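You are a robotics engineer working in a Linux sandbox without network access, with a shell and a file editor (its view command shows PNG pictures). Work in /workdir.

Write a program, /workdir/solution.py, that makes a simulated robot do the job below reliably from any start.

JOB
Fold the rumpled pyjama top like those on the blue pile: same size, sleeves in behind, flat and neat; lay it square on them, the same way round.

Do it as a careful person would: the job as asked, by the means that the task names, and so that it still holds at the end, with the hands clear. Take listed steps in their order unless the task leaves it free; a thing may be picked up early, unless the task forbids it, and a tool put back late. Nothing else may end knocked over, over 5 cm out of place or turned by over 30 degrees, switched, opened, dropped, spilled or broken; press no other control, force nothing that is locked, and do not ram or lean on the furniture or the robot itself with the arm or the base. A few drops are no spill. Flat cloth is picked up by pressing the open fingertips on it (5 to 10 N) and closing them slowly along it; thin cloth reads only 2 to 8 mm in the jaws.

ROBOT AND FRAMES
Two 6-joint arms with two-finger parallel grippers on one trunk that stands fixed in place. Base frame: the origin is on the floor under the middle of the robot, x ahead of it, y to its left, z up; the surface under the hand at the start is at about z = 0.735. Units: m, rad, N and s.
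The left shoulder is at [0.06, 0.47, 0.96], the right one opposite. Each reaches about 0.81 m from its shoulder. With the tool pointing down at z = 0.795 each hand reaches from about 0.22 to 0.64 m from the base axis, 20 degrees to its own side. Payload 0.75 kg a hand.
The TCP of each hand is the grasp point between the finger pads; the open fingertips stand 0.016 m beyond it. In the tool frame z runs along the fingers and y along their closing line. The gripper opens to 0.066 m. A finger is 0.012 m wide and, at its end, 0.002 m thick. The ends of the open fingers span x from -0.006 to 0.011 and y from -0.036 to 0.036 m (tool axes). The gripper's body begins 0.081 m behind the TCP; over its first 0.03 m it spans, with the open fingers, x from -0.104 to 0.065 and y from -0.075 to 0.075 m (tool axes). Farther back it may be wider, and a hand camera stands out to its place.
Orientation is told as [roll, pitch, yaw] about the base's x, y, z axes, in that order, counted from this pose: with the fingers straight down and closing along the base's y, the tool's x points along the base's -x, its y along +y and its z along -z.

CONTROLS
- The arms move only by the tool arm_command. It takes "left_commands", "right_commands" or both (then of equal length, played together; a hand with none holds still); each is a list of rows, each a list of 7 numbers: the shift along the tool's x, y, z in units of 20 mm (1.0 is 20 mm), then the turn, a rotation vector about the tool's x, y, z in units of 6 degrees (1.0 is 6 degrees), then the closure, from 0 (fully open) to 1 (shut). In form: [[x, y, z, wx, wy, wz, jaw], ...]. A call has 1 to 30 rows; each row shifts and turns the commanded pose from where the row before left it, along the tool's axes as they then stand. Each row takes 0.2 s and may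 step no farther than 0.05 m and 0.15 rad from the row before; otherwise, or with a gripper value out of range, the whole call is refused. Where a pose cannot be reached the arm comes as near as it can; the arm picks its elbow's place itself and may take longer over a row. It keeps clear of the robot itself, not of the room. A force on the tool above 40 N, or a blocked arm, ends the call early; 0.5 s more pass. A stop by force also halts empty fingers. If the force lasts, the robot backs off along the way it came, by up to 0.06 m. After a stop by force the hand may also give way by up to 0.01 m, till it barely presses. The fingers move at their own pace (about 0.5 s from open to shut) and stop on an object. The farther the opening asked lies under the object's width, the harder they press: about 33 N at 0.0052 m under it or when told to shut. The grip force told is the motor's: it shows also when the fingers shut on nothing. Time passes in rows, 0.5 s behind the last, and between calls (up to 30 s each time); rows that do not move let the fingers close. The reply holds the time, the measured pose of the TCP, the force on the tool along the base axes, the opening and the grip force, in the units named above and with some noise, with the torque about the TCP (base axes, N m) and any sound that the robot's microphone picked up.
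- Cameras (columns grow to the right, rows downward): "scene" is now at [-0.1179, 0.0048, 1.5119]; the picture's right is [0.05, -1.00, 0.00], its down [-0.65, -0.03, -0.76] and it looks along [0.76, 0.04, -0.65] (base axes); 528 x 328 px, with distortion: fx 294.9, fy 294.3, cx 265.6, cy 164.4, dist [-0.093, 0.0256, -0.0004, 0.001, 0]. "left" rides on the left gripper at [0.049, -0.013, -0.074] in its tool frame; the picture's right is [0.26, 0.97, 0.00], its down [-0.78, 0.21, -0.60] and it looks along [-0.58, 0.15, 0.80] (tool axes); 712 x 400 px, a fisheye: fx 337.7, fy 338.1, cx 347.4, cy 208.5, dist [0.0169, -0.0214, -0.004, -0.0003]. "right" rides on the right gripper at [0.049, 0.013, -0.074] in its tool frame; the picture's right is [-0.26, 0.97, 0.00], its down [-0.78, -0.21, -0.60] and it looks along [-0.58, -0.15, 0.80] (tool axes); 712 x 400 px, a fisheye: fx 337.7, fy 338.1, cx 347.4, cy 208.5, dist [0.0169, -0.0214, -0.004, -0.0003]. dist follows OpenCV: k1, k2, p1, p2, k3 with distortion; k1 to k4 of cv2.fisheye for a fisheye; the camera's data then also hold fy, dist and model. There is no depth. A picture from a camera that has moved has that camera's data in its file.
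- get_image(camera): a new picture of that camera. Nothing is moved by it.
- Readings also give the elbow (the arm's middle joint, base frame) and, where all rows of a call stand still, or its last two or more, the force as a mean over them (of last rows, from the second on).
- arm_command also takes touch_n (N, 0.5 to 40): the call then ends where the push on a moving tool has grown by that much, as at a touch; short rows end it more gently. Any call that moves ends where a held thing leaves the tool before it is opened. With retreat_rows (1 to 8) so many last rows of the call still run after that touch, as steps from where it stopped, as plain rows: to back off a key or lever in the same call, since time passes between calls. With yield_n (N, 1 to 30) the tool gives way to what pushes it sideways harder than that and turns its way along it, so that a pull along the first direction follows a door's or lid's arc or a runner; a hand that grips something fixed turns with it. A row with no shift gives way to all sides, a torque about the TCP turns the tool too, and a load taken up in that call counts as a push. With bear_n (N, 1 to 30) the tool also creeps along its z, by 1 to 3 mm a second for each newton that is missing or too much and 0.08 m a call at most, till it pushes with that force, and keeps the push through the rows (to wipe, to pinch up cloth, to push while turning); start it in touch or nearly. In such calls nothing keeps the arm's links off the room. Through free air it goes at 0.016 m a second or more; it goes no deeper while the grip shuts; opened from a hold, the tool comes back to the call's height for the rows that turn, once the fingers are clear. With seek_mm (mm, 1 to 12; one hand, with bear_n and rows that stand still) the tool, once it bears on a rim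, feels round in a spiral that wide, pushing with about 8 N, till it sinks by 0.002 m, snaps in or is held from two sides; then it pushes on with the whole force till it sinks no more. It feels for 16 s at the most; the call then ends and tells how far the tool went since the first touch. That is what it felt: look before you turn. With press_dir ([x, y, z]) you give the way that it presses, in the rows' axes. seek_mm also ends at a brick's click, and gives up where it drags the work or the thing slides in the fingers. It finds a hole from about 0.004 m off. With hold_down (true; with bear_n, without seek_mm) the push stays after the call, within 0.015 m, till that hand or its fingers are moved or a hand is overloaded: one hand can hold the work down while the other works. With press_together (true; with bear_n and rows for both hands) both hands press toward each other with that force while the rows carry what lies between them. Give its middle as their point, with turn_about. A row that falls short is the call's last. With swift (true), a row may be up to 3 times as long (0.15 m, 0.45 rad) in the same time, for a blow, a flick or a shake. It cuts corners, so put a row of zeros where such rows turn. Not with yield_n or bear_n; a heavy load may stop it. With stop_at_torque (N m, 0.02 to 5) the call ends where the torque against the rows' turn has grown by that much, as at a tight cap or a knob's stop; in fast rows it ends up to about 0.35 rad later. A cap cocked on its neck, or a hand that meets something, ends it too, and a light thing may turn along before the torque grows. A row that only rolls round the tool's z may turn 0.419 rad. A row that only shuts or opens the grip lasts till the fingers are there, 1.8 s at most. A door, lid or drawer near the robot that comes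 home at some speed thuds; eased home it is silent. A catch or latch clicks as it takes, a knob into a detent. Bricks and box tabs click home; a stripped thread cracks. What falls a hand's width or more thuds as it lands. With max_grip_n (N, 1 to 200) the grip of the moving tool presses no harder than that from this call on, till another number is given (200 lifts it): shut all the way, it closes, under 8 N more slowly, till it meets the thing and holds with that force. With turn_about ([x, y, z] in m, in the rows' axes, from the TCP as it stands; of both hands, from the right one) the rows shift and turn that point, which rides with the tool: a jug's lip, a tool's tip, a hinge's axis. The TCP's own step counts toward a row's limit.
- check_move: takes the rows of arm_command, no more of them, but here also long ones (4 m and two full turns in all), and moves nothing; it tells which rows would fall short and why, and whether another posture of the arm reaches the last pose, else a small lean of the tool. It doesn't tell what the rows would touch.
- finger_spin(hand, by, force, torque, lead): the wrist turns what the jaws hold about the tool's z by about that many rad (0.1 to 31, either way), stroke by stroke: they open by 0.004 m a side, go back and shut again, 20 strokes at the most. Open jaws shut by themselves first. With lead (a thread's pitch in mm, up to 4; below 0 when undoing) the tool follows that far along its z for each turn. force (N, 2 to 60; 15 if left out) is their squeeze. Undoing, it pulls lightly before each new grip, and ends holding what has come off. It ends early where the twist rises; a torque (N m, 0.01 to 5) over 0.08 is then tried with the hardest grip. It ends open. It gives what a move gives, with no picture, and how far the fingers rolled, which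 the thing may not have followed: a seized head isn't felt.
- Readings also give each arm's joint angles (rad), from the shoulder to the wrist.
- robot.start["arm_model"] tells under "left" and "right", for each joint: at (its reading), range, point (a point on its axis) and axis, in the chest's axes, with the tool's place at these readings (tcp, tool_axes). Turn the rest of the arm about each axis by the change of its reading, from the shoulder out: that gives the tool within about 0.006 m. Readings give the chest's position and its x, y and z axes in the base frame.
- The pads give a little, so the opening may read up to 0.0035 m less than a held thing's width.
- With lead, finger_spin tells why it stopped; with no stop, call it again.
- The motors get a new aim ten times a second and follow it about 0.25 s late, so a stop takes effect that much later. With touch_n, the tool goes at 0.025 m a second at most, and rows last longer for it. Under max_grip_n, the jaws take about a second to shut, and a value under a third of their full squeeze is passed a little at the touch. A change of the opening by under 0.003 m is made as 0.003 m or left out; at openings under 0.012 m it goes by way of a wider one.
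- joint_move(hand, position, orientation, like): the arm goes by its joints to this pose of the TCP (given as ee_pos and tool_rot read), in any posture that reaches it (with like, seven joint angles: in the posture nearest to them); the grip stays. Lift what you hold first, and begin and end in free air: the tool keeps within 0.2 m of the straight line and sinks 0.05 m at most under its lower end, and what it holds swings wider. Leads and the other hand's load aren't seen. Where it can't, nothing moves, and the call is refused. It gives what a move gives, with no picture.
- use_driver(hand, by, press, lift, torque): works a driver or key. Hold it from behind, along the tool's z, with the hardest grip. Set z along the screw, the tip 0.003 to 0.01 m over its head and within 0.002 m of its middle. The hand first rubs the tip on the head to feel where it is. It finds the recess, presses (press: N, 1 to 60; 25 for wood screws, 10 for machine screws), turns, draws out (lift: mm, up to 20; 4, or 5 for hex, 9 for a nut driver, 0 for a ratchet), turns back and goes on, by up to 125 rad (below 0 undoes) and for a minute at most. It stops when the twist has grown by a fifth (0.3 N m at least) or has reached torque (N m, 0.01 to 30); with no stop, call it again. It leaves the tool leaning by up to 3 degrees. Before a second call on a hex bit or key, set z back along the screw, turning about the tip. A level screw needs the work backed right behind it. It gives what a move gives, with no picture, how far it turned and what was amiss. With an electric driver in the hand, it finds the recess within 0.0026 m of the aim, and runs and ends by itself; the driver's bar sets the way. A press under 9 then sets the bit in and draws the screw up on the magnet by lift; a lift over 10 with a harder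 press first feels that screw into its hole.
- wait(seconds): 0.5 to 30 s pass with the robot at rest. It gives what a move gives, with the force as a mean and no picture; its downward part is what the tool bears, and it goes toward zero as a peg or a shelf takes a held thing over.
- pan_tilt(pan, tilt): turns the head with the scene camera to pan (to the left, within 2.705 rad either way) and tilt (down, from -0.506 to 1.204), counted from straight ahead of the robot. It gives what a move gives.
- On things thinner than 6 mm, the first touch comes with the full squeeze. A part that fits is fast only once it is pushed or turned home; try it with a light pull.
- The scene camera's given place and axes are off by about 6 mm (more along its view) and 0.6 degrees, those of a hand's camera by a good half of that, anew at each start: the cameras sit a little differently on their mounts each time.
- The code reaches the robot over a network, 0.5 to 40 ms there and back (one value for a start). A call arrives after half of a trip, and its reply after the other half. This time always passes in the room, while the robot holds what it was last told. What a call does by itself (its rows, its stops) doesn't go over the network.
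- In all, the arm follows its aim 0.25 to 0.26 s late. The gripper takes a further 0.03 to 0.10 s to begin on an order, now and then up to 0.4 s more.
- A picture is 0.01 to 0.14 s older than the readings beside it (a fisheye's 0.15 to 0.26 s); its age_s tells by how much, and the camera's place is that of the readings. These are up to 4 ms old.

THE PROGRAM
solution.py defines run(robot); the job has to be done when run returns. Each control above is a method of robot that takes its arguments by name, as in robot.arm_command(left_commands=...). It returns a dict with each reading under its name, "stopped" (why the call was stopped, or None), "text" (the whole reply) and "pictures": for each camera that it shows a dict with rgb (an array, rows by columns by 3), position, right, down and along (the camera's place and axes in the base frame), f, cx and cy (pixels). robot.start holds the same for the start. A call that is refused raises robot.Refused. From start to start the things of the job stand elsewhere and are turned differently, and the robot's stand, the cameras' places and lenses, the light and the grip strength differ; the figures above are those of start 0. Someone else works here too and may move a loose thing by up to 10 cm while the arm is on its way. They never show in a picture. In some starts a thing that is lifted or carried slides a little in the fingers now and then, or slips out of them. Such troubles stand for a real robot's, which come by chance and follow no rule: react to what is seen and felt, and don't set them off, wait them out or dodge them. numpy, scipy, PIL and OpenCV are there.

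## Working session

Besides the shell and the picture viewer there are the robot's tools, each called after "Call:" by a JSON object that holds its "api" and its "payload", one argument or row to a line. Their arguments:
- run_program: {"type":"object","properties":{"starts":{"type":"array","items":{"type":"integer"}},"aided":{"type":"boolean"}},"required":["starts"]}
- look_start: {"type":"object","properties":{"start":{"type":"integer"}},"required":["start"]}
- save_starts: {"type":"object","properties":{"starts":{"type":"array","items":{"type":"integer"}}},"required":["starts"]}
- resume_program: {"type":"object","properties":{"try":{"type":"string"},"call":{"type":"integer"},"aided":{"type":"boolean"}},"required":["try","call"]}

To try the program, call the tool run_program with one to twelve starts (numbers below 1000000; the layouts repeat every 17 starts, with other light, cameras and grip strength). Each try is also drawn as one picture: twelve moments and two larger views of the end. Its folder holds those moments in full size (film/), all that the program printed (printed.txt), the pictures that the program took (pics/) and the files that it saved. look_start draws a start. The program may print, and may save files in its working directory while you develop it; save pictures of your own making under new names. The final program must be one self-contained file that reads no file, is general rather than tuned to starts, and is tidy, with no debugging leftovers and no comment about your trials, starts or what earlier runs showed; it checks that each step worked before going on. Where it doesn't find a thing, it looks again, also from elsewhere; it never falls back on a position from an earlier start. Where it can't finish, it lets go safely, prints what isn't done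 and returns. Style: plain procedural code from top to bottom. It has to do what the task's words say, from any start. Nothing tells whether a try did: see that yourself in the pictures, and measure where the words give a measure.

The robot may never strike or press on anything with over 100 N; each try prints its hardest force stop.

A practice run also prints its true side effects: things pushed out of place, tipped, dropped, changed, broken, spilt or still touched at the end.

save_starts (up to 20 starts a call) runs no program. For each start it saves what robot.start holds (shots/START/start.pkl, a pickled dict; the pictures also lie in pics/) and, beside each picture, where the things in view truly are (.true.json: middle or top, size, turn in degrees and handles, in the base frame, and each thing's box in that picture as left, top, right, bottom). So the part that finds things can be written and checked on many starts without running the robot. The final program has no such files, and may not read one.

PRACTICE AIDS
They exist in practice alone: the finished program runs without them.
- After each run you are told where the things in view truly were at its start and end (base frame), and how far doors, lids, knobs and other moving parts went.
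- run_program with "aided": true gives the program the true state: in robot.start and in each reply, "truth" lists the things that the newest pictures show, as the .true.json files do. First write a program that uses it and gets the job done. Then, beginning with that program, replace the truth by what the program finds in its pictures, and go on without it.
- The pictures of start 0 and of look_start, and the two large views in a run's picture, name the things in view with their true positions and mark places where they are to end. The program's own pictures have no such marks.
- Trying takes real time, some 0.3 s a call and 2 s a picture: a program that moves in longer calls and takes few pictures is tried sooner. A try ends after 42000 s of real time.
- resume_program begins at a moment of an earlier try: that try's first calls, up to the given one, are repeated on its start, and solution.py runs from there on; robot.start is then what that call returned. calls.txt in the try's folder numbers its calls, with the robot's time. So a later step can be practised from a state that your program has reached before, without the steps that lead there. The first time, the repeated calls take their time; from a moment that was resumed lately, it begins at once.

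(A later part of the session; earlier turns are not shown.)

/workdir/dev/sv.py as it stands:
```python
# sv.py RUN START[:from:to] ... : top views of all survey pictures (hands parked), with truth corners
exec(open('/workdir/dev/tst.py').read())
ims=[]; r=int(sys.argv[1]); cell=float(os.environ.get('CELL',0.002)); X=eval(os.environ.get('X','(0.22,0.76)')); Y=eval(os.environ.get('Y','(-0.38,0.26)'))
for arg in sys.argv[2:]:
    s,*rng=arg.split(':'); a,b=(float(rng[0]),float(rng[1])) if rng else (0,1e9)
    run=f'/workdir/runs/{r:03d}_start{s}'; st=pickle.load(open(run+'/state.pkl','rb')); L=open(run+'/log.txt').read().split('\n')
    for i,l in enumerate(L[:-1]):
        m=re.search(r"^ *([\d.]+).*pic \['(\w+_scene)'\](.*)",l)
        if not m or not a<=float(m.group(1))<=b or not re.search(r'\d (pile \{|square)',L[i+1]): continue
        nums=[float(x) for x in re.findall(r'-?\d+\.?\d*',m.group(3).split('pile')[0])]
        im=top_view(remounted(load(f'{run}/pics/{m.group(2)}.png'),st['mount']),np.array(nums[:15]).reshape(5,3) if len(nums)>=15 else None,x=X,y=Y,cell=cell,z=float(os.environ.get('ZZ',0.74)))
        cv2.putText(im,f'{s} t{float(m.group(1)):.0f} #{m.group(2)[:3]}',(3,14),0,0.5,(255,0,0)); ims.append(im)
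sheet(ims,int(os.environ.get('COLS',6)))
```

View /workdir/pics/a.png

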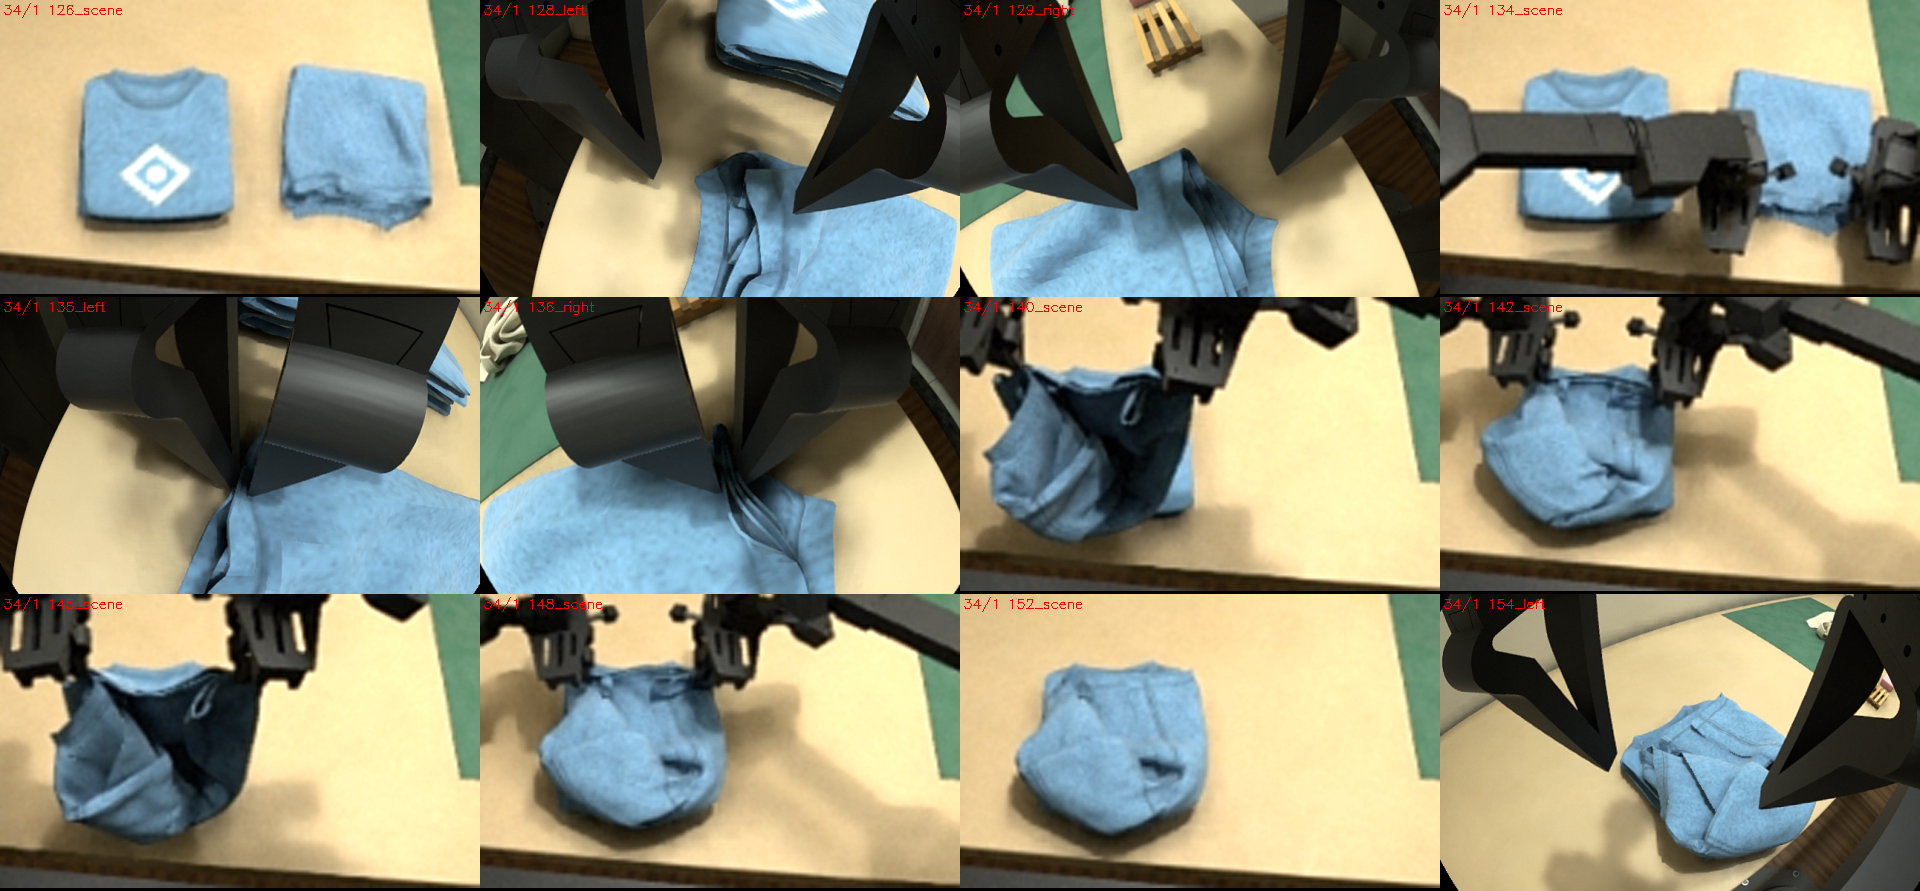

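```bash
cd /workdir/dev; for s in 1 3 9 4; do grep -B22 "< fold_side.*True" ../runs/034_start$s/log.txt | tail -22 | grep -E "radius|scene|#[0-9]+ [0-9]+ " | cut -c1-200 | sed 's/F\[[^]]*\]//g; s/q4=[-0-9.]*//g; s/pile.*//' ; grep widths ../runs/034_start$s/log.txt; echo; done; X="(0.22,0.66)" Y="(-0.34,0.24)" CELL=0.0012 COLS=4 python3 sv.py 34 10:60:215 1:100:150 3:100:125 9:100:129.3
```

```text
 104.1   987   #63 pic ['076_scene'] [[0.343, 0.149, 0.742], [0.504, 0.155, 0.737], [0.593, -0.178, 0.741], [0.437, -0.194, 0.747]] [0.355, -0.268, 0.737] 0.71 
 104.1   988 radius {'left': np.float64(0.030032220707717966), 'right': np.float64(0.10000643177954727)}
 108.8   990   #64 17  l[0.495 0.14  0.791] e[-0.  2. -5.]  w49.6  r[ 0.579 -0.161  0.791] e[-1. -6. -5.]  w51.2 
 110.2   995   #67 3  l[0.496 0.139 0.755] e[-2. -2.  2.]  w49.6  r[ 0.58  -0.157  0.755] e[1. 1. 2.]  w51.2 
 112.9  1030   #68 11  l[0.498 0.137 0.754] e[ 0. -4.  1.]  w5.0  r[ 0.585 -0.15   0.755] e[5. 7. 2.]  w4.2 
 116.6  1080   #69 15  l[0.409 0.137 0.761] e[-1.  1. -8.]  w4.5  r[ 0.358 -0.147  0.757] e[  1.   1. -11.]  w2.5 
 117.4  1093   #70 1  l[0.412 0.133 0.772] e[ 2. -3.  3.]  w4.5  r[ 0.357 -0.147  0.768] e[ 0.  1. -0.]  w2.5 
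 117.4  1094   #71 pic ['086_scene'] [[0.363, 0.152, 0.742], [0.412, 0.137, 0.76], [0.363, -0.162, 0.762], [0.456, -0.189, 0.741]] [0.38, -0.265, 0.737] 0.48 
 118.9  1116   #74 1  l[0.411 0.133 0.772] e[ 1. -4.  3.]  w33.3  r[ 0.357 -0.147  0.768] e[ 0.  1. -0.]  w32.5 
 120.3  1131   #75 3  l[0.389 0.136 0.816] e[ 2. -1.  3.]  w33.3  r[ 0.333 -0.146  0.814] e[-0.  2.  1.]  w32.5 
 121.0  1133   #76 1  l[0.39  0.133 0.857] e[ 4. -4.  3.]  w33.3  r[ 0.336 -0.144  0.855] e[2. 5. 2.]  w32.5 
 125.0  1138 widths [0.176 0.172 0.17  0.17  0.158]

 103.3   803   #66 pic ['080_scene'] [[0.346, 0.16, 0.742], [0.512, 0.16, 0.737], [0.591, -0.158, 0.737], [0.431, -0.179, 0.742]] [0.353, -0.26, 0.737] 0.73 
 103.3   804 radius {'left': np.float64(0.04251187376483459), 'right': np.float64(0.10866634759501498)}
 108.1   807   #67 17  l[0.516 0.139 0.79 ] e[-1.  4. -6.]  w49.7  r[ 0.582 -0.161  0.79 ] e[-4. -5. -6.]  w51.5 
 109.5   813   #70 3  l[0.508 0.144 0.753] e[-2.  1.  0.]  w49.7  r[ 0.577 -0.159  0.754] e[-0.  2.  1.]  w51.5 
 112.8   854   #71 11  l[0.51  0.142 0.751] e[ 0. -1. -2.]  w3.3  r[ 0.579 -0.154  0.753] e[1. 7. 0.]  w3.5 
 117.0   909   #72 18  l[0.397 0.147 0.765] e[-0.  1. -4.]  w3.3  r[ 0.337 -0.14   0.767] e[ 3.  3. -2.]  w3.3 
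 117.8   919   #73 1  l[0.397 0.145 0.769] e[-0. -1.  0.]  w3.3  r[ 0.334 -0.14   0.771] e[-0.  2.  2.]  w3.3 
 117.8   919   #74 pic ['090_scene'] [[0.376, 0.165, 0.742], [0.408, 0.17, 0.754], [0.334, -0.133, 0.756], [0.447, -0.166, 0.756]] [0.39, -0.251, 0.737] 0.45 
 119.3   939   #77 1  l[0.398 0.145 0.771] e[ 1. -1.  2.]  w33.2  r[ 0.334 -0.14   0.772] e[0. 2. 3.]  w33.2 
 120.4   952   #78 3  l[0.376 0.147 0.813] e[ 2. -0. -1.]  w33.2  r[ 0.311 -0.139  0.814] e[1. 3. 1.]  w33.2 
 121.4   955   #79 1  l[0.378 0.143 0.857] e[ 4. -4.  3.]  w33.2  r[ 0.31  -0.139  0.857] e[0. 3. 4.]  w33.2 
 125.2   959 widths [0.156 0.156 0.152 0.147 0.148]

 107.6   958   #63 pic ['076_scene'] [[0.347, 0.158, 0.743], [0.508, 0.163, 0.738], [0.587, -0.164, 0.739], [0.431, -0.189, 0.746]] [0.354, -0.264, 0.737] 0.71 
 107.6   959 radius {'left': np.float64(0.029991190269191392), 'right': np.float64(0.10000254069979092)}
 112.3   962   #64 17  l[0.5   0.137 0.79 ] e[-3.  1. -6.]  w50.0  r[ 0.578 -0.153  0.787] e[-4. -3. -9.]  w51.6 
 113.6   967   #67 3  l[0.497 0.14  0.754] e[-1. -0.  1.]  w50.0  r[ 0.578 -0.154  0.753] e[-1.  1.  0.]  w51.6 
 116.9  1008   #68 11  l[0.498 0.138 0.753] e[ 0. -2.  0.]  w5.6  r[ 0.583 -0.148  0.753] e[ 4.  7. -0.]  w2.8 
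 120.7  1055   #69 16  l[0.41  0.139 0.765] e[ 0.  2. -4.]  w3.4  r[ 0.358 -0.144  0.76 ] e[ 3.  1. -8.]  w2.8 
 121.6  1070   #70 1  l[0.41  0.138 0.768] e[-0. -0. -1.]  w3.4  r[ 0.355 -0.143  0.769] e[-0.  2.  0.]  w2.8 
 121.6  1070   #71 pic ['086_scene'] [[0.38, 0.162, 0.742], [0.417, 0.147, 0.754], [0.359, -0.153, 0.758], [0.455, -0.183, 0.742]] [0.38, -0.257, 0.737] 0.46 
 123.1  1092   #74 1  l[0.41  0.138 0.768] e[-0. -0. -1.]  w33.4  r[ 0.354 -0.143  0.769] e[-1.  1.  1.]  w32.8 
 124.3  1107   #75 3  l[0.389 0.136 0.814] e[ 2. -2.  0.]  w33.4  r[ 0.334 -0.143  0.815] e[2. 1. 2.]  w32.8 
 125.0  1110   #76 1  l[0.39  0.134 0.856] e[ 3. -4.  3.]  w33.4  r[ 0.334 -0.14   0.856] e[2. 5. 3.]  w32.8 
 129.0  1114 widths [0.168 0.168 0.168 0.16  0.148]

 187.1  1721   #119 pic ['141_scene'] [[0.366, 0.13, 0.741], [0.508, 0.164, 0.737], [0.635, -0.144, 0.739], [0.473, -0.194, 0.741]] [0.419, -0.274, 0.737] 0.72 
 187.1  1721 radius {'left': np.float64(0.023477287363542487), 'right': np.float64(0.10628840736616202)}
 192.1  1724   #120 18  l[0.507 0.147 0.787] e[-3.  6. -9.]  w49.6  r[ 0.619 -0.15   0.783] e[ -4.  -7. -12.]  w49.6 
 193.5  1729   #123 3  l[0.503 0.147 0.756] e[ 1. -1.  3.]  w49.6  r[ 0.631 -0.143  0.759] e[4. 2. 7.]  w49.6 
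 196.7  1764   #124 11  l[0.502 0.145 0.753] e[-0. -4. -0.]  w5.0  r[ 0.638 -0.137  0.757] e[10.  8.  5.]  w4.2 
 201.0  1820   #125 18  l[0.428 0.136 0.765] e[ 0.  0. -4.]  w3.0  r[ 0.41  -0.155  0.76 ] e[ 9.  5. -8.]  w2.8 
 201.7  1831   #126 1  l[0.428 0.135 0.771] e[ 0. -0.  2.]  w3.0  r[ 0.399 -0.158  0.767] e[-2.  1. -2.]  w2.8 
 201.7  1832   #127 pic ['150_scene'] [[0.391, 0.14, 0.741], [0.427, 0.149, 0.762], [0.424, -0.181, 0.753], [0.487, -0.193, 0.74]] [0.43, -0.271, 0.739] 0.5 
 203.2  1852   #130 1  l[0.428 0.135 0.771] e[ 0. -0.  2.]  w33.0  r[ 0.398 -0.159  0.767] e[-2.  1. -2.]  w32.8 
 204.6  1864   #131 3  l[0.407 0.132 0.815] e[ 3. -1.  1.]  w33.0  r[ 0.375 -0.161  0.811] e[-2.  1. -1.]  w32.8 
 205.3  1866   #132 1  l[0.409 0.13  0.854] e[ 4. -2.  1.]  w33.0  r[ 0.376 -0.159  0.85 ] e[-1.  4. -2.]  w32.8 
 209.9  1870 widths [0.197 0.181 0.174 0.169 0.154]

(1468, 1936, 3)
```

View /workdir/pics/a.png

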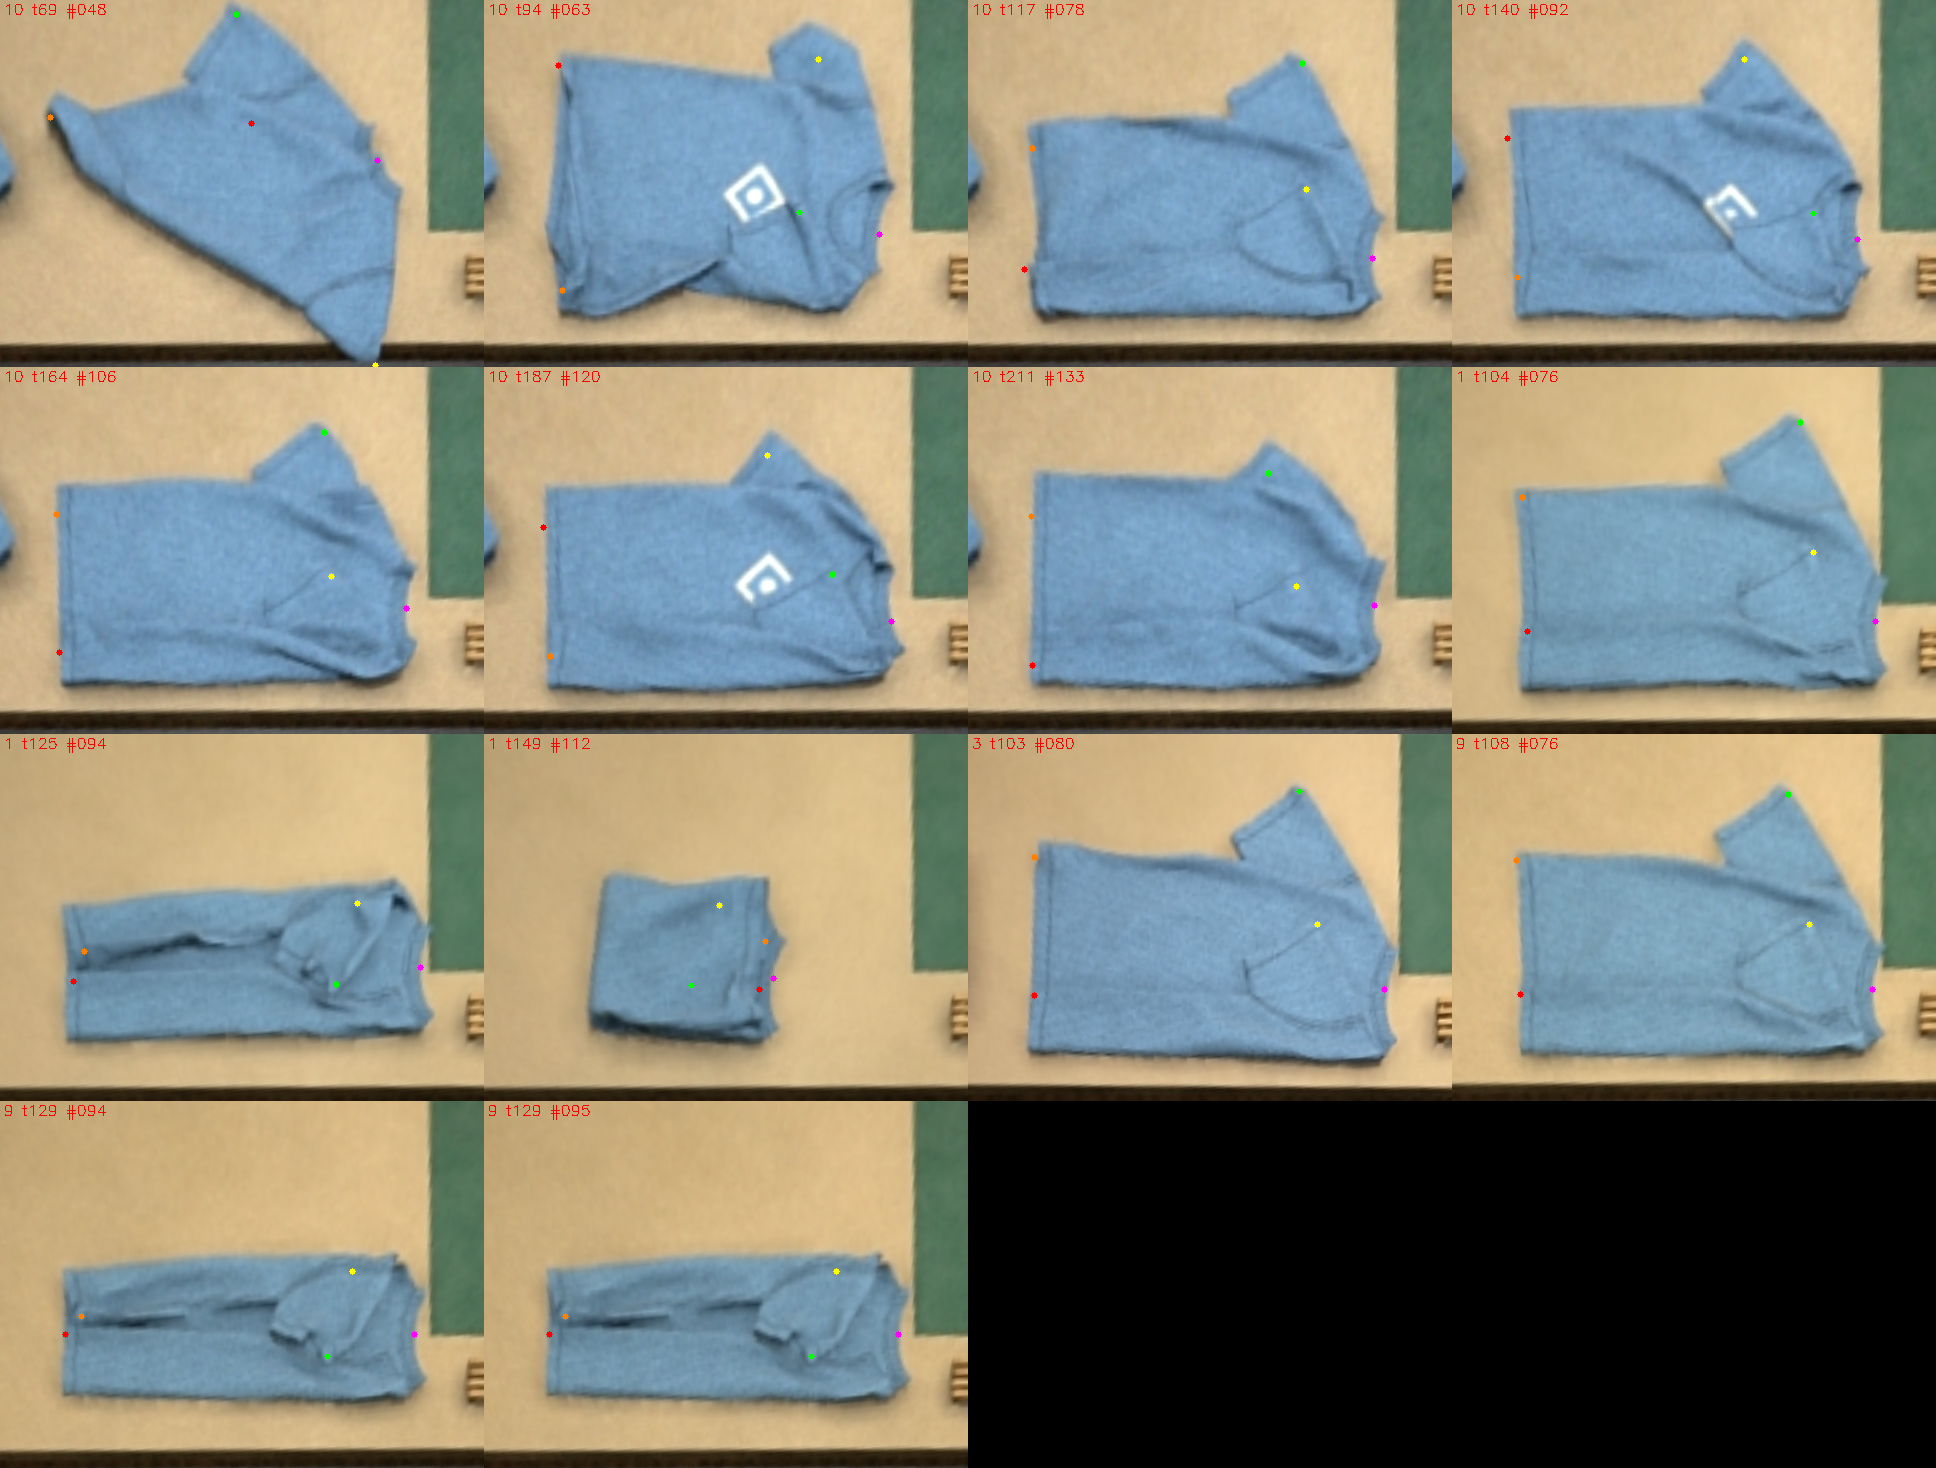

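```bash
cd /workdir/dev; ls; wc -l p*.py x*.py; cat build.sh
```

```text
air.py
air2.py
all.py
base0.py
base1.py
build.sh
ev.sh
fake.py
fits.py
fr.py
fr2.py
fr3.py
grid.py
hang.py
hooks.py
hv.py
lg.sh
look.py
mont.py
old
p1_core.py
p2_table.py
p2_zfit.py
p3_air.py
p4_pinch.py
p5_fold.py
p6_pile.py
p8_begin.py
pk.py
plot.py
pw.py
rl.sh
seq.py
sim1.py
sim2.py
sim3.py
sm.sh
sub.py
sv.py
tst.py
two.py
x10.py
x11.py
x12.py
x13.py
x4.py
x5.py
x6.py
x7.py
x8.py
x9.py
xc.py
xr.py
xt.py
xv.py
zoom.py
  372 p1_core.py
  122 p2_table.py
  112 p2_zfit.py
  213 p3_air.py
  117 p4_pinch.py
  118 p5_fold.py
  183 p6_pile.py
  104 p8_begin.py
   20 pk.py
   13 plot.py
   28 pw.py
    8 x10.py
   39 x11.py
   23 x12.py
   13 x13.py
   38 x4.py
    7 x5.py
   29 x6.py
   43 x7.py
   17 x8.py
   20 x9.py
    8 xc.py
   30 xr.py
   23 xt.py
    1 xv.py
 1701 total
#!/bin/bash
cd /workdir/dev; cat p[0-8]_*.py "$@" hooks.py > ../solution.py; python3 -m py_compile ../solution.py
```

```bash
cd /workdir/dev; cat p1_core.py
```

```text
"""Spread a rumpled pyjama top, fold it like those on the pile and lay it on them."""
import cv2
import numpy as np
from scipy import ndimage, optimize
from scipy.spatial.transform import Rotation

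HANDS = ("left", "right")
SIDE = {"left": 1.0, "right": -1.0}
OTHER = {"left": "right", "right": "left"}
SHOULDER = {"left": np.array([0.06, 0.47, 0.96]), "right": np.array([0.06, -0.47, 0.96])}
TOOL_DOWN = np.diag([-1.0, 1.0, -1.0])
UP = np.array([0.0, 0.0, 1.0])
FINGERTIP = np.array([0.0025, 0.0, 0.016])      # between the ends of the fingers, in the tool's axes
TOOL_LENGTH = 0.2       # wrist to TCP
ARM_LENGTH = 0.606      # shoulder to wrist
WRIST_REACH = 0.588     # the same with the elbow still a little bent
TCP_REACH = 0.765
MOST_ROLL = 2.88        # of the last joint
CHEST_FRONT = 0.25      # the hands have to stay ahead of this
FULL_OPENING = 0.066
TABLE_Z = 0.735

CELL = 0.002            # the map of the table: rows run along x, columns along y
MAP_X = np.arange(0.16, 0.92, CELL)
MAP_Y = np.arange(-0.50, 0.66, CELL)
MAP_XY = np.stack(np.meshgrid(MAP_X, MAP_Y, indexing="ij"), axis=-1)

state = {}


# ---------------------------------------------------------------- geometry

def unit(v):
    return np.asarray(v, float) / (np.linalg.norm(v) + 1e-12)


def heading(v):
    return np.arctan2(v[1], v[0])


def direction(angle):
    return np.array([np.cos(angle), np.sin(angle)])


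def wrap(angle):
    return (angle + np.pi) % (2 * np.pi) - np.pi


def at(xy, z):
    return np.array([xy[0], xy[1], z])


def arm_heading(hand, point):
    return heading(np.asarray(point)[:2] - SHOULDER[hand][:2])


def tool_axes(hand, point, angles):
    """The tool's axes from its outward tilt, sideways lean and twist, all counted from the arm's own plane."""
    tilt, lean, twist = angles
    turn = Rotation.from_euler("z", arm_heading(hand, point)) * Rotation.from_euler("YXZ", [-tilt, lean, twist])
    return turn.as_matrix() @ TOOL_DOWN


def tool_angles(hand, point, axes):
    turn = Rotation.from_euler("z", -arm_heading(hand, point)) * Rotation.from_matrix(axes @ TOOL_DOWN)
    return turn.as_euler("YXZ") * [-1, 1, 1]


def posture(hand, point, tilt, lean):
    """Distance from the shoulder to the wrist, and how far the wrist bends down from the forearm."""
    offset = point - SHOULDER[hand]
    out = np.hypot(np.hypot(offset[0], offset[1]) - TOOL_LENGTH * np.sin(tilt) * np.cos(lean), TOOL_LENGTH * np.sin(lean))
    rise = offset[2] + TOOL_LENGTH * np.cos(tilt) * np.cos(lean)
    stretch = np.hypot(out, rise)
    forearm = np.arctan2(rise, out) - np.arccos(np.minimum(stretch / ARM_LENGTH, 1.0))
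    return stretch, forearm + np.pi / 2 - tilt


def within_reach(hand, point, angles):
    """The nearest pose in which the elbow and the wrist are not nearly straight and the wrist is not wound up."""
    offset = point - SHOULDER[hand]
    point = SHOULDER[hand] + offset * min(1.0, TCP_REACH / np.linalg.norm(offset))
    tilts = np.arange(-0.9, 2.3, 0.002)
    for lean in np.linspace(angles[1], 0.0, 41):
        stretch, bend = posture(hand, point, tilts, lean)
        fine = tilts[(stretch <= WRIST_REACH) & (np.hypot(bend, lean) >= 0.25) & (bend >= 0) & (bend <= 2.1)]
        if len(fine):
            break
    tilt = np.clip(angles[0], fine[0], fine[-1])
    bend = posture(hand, point, tilt, lean)[1]
    wound = np.arctan2(np.sin(lean) * np.cos(bend), np.sin(bend)) + lean / 2
    return point, np.array([tilt, lean, np.clip(angles[2], -MOST_ROLL - wound, MOST_ROLL - wound)])


def tilted(tilt):
    return np.array([tilt, 0.0, 0.0])


def leaning(hand, point, yaw, lean):
    """The angles of a tool that is turned by yaw and whose fingers then lean along a level vector, by its length."""
    turn = Rotation.from_rotvec([lean[1], -lean[0], 0.0]) * Rotation.from_euler("z", yaw)
    return tool_angles(hand, point, turn.as_matrix() @ TOOL_DOWN)


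# ---------------------------------------------------------------- motion

def measured(hand):
    reading = state["reading"]
    turn = Rotation.from_euler("xyz", reading[hand + "_tool_rot"]).as_matrix()
    return np.array(reading[hand + "_ee_pos"]), turn @ TOOL_DOWN


def aim_as_measured(hand):
    point, axes = measured(hand)
    state["aim"][hand] = (point, tool_angles(hand, point, axes))


def place(hand):
    return state["aim"][hand][0]


def angles_of(hand):
    return state["aim"][hand][1]


def holding(hand, thickness=0.0006):
    return state["jaw"][hand] == 1.0 and thickness < state["reading"][hand + "_width"] < 0.025


def closure(opening):
    return 1.0 - opening / FULL_OPENING


def arm_angles(hand, point, angles):
    """How steeply the upper arm rises, and how much more steeply the forearm does."""
    wrist = point - TOOL_LENGTH * tool_axes(hand, point, angles)[:, 2] - SHOULDER[hand]
    half_bend = np.arccos(min(np.linalg.norm(wrist) / ARM_LENGTH, 1.0))
    return np.array([np.arctan2(wrist[2], np.hypot(wrist[0], wrist[1])) + half_bend, -2 * half_bend])


def with_lead(hand, point, angles):
    """The pose to command for this one: the shoulder and the elbow sag, and lag by their friction the way they turn."""
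    axes, (upper, bend), ways = tool_axes(hand, point, angles), arm_angles(hand, point, angles), state["ways"][hand]
    ahead = at(direction(arm_heading(hand, point - TOOL_LENGTH * axes[:, 2])), 0.0)
    out = ARM_LENGTH / 2 * (np.cos(upper) + np.cos(upper + bend))
    elbow = SHOULDER[hand] + ARM_LENGTH / 2 * (np.cos(upper) * ahead + np.sin(upper) * UP)
    for joint, lead in ((elbow, 0.007 + 0.01 * ways[1]), (SHOULDER[hand], 0.058 * out - 0.007 + (0.012 + 0.022 * out) * ways[0])):
        turn = Rotation.from_rotvec(lead * np.cross(ahead, UP)).as_matrix()
        point, axes = joint + turn @ (point - joint), turn @ axes
    return point, axes


def rows_for(paths, pressing):
    """The rows that take the hands through their paths; a step that the lead makes too long is split."""
    rows = {hand: [] for hand in paths}
    for waypoints in zip(*paths.values()):
        steps = {}
        for hand, (point, angles, jaw) in zip(paths, waypoints):
            start, axes = with_lead(hand, *state["aim"][hand])
            if not pressing:
                turning = arm_angles(hand, point, angles) - arm_angles(hand, *state["aim"][hand])
                state["ways"][hand] = np.clip(state["ways"][hand] + turning / 0.003, -1, 1)
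            state["aim"][hand], state["jaw"][hand] = (point, angles), jaw
            end, end_axes = with_lead(hand, point, angles)
            steps[hand] = axes.T @ (end - start), Rotation.from_matrix(axes.T @ end_axes).as_rotvec()
        parts = 1 + int(max(max(np.linalg.norm(shift) / 0.0499, np.linalg.norm(turn) / 0.149) for shift, turn in steps.values()))
        for hand, (shift, turn) in steps.items():
            for part in range(parts):
                row = np.hstack([Rotation.from_rotvec(-turn * part / parts).apply(shift) / 0.02, turn / np.radians(6)]) / parts
                rows[hand].append(row.tolist() + [float(state["jaw"][hand])])
    return rows


def play(paths, **options):
    """Run through the (point, angles, closure) of the hands' paths, a row for each; True if all were run."""
    rows = rows_for(paths, "bear_n" in options)
    for first in range(0, max(map(len, rows.values())), 30):
        commands = {hand + "_commands": rows[hand][first:first + 30] for hand in paths}
        reply = state["reading"] = state["robot"].arm_command(**commands, **options)
        if reply["stopped"] or "out of reach" in reply["text"]:
            for hand in paths:
                aim_as_measured(hand)
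                state["ways"][hand] = np.full(2, -0.8)      # no lead: the commanded pose is now the measured one
            return False
    if "bear_n" in options:
        for hand in paths:
            state["aim"][hand] = (at(place(hand), measured(hand)[0][2]), angles_of(hand))
    return True


def follow(*legs, step=0.047, rest=0, **options):
    """Move through waypoints; each leg maps a hand to (point, angles) or (point, angles, closure)."""
    hands = [hand for hand in HANDS if any(hand in leg for leg in legs)]
    last = {hand: np.hstack([*state["aim"][hand], state["jaw"][hand]]) for hand in hands}
    paths = {hand: [] for hand in hands}
    for leg in legs:
        fine, effort = {}, np.zeros(60)
        for hand in hands:
            goal = last[hand].copy()
            if hand in leg:
                goal[:4 + len(leg[hand])] = np.hstack(leg[hand])
            fine[hand] = np.linspace(last[hand], goal, 61)
            for row in fine[hand][1:]:
                row[:3], row[3:6] = within_reach(hand, row[:3], row[3:6])
            turns = Rotation.from_matrix([tool_axes(hand, row[:3], row[3:6]) for row in fine[hand]])
            effort = np.max([effort, np.linalg.norm(np.diff(fine[hand][:, :3], axis=0), axis=1) / step,
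                             (turns[:-1].inv() * turns[1:]).magnitude() / 0.135], axis=0)
            last[hand] = fine[hand][-1]
        effort = np.append(0.0, np.cumsum(effort + 1e-6))
        for mark in np.linspace(0, effort[-1], int(np.ceil(effort[-1])) + 1)[1:]:
            for hand in hands:
                row = np.array([np.interp(mark, effort, column) for column in fine[hand].T])
                paths[hand].append((row[:3], row[3:6], float(np.clip(row[6], 0, 1))))
    return play({hand: path + path[-1:] * rest for hand, path in paths.items()}, **options)


def take_bearings(hands):
    """Count the next moves from where the hands have really come to rest."""
    for hand in hands:
        state["aim"][hand] = (measured(hand)[0], angles_of(hand))


def settle(hands):
    """Move on by what the hands still lack of their aims."""
    goals = {hand: state["aim"][hand] for hand in hands}
    take_bearings(hands)
    if max(np.linalg.norm(place(hand) - goals[hand][0]) for hand in hands) > 0.004:
        follow(goals)


def rise(hands, height):
    """Go up; a stop on the way is only the joints' friction, so go on after it."""
    goals = {hand: (place(hand) + height * UP, angles_of(hand)) for hand in hands}
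    if not follow(goals):
        follow(goals)


def set_jaws(hands, *closures, **options):
    """One row for each closure, with the hands standing still."""
    return play({hand: [(*state["aim"][hand], jaw) for jaw in closures] for hand in hands}, **options)


def parked(hand):
    return np.array([0.24, SIDE[hand] * 0.50, 1.03]), tilted(0.3), 0.0


def park():
    for _ in range(3):
        if all(np.linalg.norm(place(hand) - parked(hand)[0]) < 0.04 for hand in HANDS):
            return
        follow({hand: parked(hand) for hand in HANDS}, rest=1)
        for hand in HANDS:
            aim_as_measured(hand)


def turn_head(pan, tilt):
    if state.get("head") != (pan, tilt):
        state["reading"] = state["robot"].pan_tilt(pan=pan, tilt=tilt)
        state["head"] = (pan, tilt)


# ---------------------------------------------------------------- pictures

def picture(camera):
    pic = dict(state["robot"].get_image(camera=camera)["pictures"][camera])
    pic["camera"] = camera
    if camera == "scene":
        pic["given"] = dict(pic)
        pic = remounted(pic, state["mount"])
    return pic


def remounted(pic, error):
    """The picture with its camera turned and shifted on its mount."""
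    axes = camera_axes(pic["given"])
    right, down, along = Rotation.from_rotvec(error[:3]).as_matrix() @ axes
    return dict(pic, right=right, down=down, along=along, position=pic["given"]["position"] + error[3:] @ axes)


def add_sighting(pic, seen, found):
    """Correct the scene camera's mount with a point that it saw at one place and a hand found at another."""
    state["sightings"].append((pic, project(pic, seen), found))

    def misfit(error):
        pixels = [(project(remounted(view, error), point) - pixel) / 1.5 for view, pixel, point in state["sightings"]]
        return np.hstack([*pixels, error[:3] / 0.012, error[3:] / 0.007])
    state["mount"] = optimize.least_squares(misfit, state["mount"], loss="soft_l1", x_scale=0.01).x


def camera_axes(pic):
    return np.stack([pic["right"], pic["down"], pic["along"]])


def project(pic, points):
    """Pixels (column, row) of points in the base frame."""
    local = (np.asarray(points, float) - pic["position"]) @ camera_axes(pic).T
    x, y, z = local[..., 0], local[..., 1], local[..., 2]
    k = pic["dist"]
    if pic["model"] == "fisheye":
        radius = np.hypot(x, y) + 1e-9
        angle = np.minimum(np.arctan2(radius, z), 1.4)
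        scale = angle * (1 + k[0] * angle ** 2 + k[1] * angle ** 4 + k[2] * angle ** 6 + k[3] * angle ** 8) / radius
        u, v = x * scale, y * scale
    else:
        x, y = x / np.maximum(z, 1e-3), y / np.maximum(z, 1e-3)
        r2 = np.minimum(x * x + y * y, 2.0)
        scale = 1 + k[0] * r2 + k[1] * r2 ** 2 + k[4] * r2 ** 3
        u = x * scale + 2 * k[2] * x * y + k[3] * (r2 + 2 * x * x)
        v = y * scale + k[2] * (r2 + 2 * y * y) + 2 * k[3] * x * y
    return np.stack([pic["f"] * u + pic["cx"], pic["fy"] * v + pic["cy"]], axis=-1)


def rays(pic, pixels):
    """Unit directions in the base frame through pixels (column, row)."""
    lens = np.array([[pic["f"], 0, pic["cx"]], [0, pic["fy"], pic["cy"]], [0, 0, 1.0]])
    undistort = cv2.fisheye.undistortPoints if pic["model"] == "fisheye" else cv2.undistortPoints
    flat = undistort(np.asarray(pixels, float).reshape(-1, 1, 2), lens, np.asarray(pic["dist"], float))[:, 0]
    result = np.column_stack([flat, np.ones(len(flat))]) @ camera_axes(pic)
    return result / np.linalg.norm(result, axis=1, keepdims=True)


def sample(pic, image, points, outside=0.0):
    """The image's values at the pixels of an array of points."""
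    pixels = project(pic, points).astype(np.float32)
    shape = pixels.shape[:-1]
    pixels = pixels.reshape(shape[0], -1, 2)
    values = cv2.remap(image.astype(np.float32), pixels[..., 0], pixels[..., 1], cv2.INTER_LINEAR,
                       borderValue=outside)
    return values.reshape(shape + image.shape[2:])


def map_points(z):
    return np.dstack([MAP_XY, np.full(MAP_XY.shape[:2], z)])


def hues(pic):
    """Blue against red and against green, as logarithms, and the brightness."""
    rgb = cv2.GaussianBlur(pic["rgb"].astype(np.float32), (0, 0), 0.7 if pic["camera"] == "scene" else 1.3) + 4
    return np.log(rgb[..., 2] / rgb[..., 0]), np.log(rgb[..., 2] / rgb[..., 1]), rgb.mean(axis=2)


def learn_table_colour(pic):
    """Each camera has its own colour cast; the bare table serves as its grey card."""
    values = sample(pic, np.dstack(hues(pic)), map_points(TABLE_Z)[80:280:3, 130:500:3]).reshape(-1, 3)
    values = values[values[:, 2] > 0.6 * np.percentile(values[:, 2], 90)]
    warm = values[values[:, 0] < np.percentile(values[:, 0], 20) + 0.12]
    state["cast"][pic["camera"]] = np.median(warm[:, :2], axis=0)


def blueness(pic):
    """About 0 on the table, the wall and the mat, 0.5 on the cloth's outline and 1 on the cloth."""
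    red, green, _ = hues(pic)
    cast = state["cast"][pic["camera"]]
    return np.minimum((red - cast[0]) / 0.92, (green - cast[1] - 0.05) / 0.43)


def lit_pixels(pic):
    """All but the robot's own black parts and deep shade."""
    light = hues(pic)[2]
    return ndimage.binary_erosion(light > 0.28 * np.percentile(light, 90), iterations=1 if pic["camera"] == "scene" else 4)


def cloth_pixels(pic):
    blue = blueness(pic)
    sure = ndimage.binary_opening(blue > 0.68, np.ones((2, 2)))
    shaded = ndimage.binary_opening(blue > 0.46, np.ones((3, 3)))
    return ndimage.binary_dilation(sure, iterations=25, mask=shaded)


def largest(mask):
    labels, count = ndimage.label(mask)
    return labels == 1 + np.argmax(np.bincount(labels.ravel())[1:]) if count else mask
```

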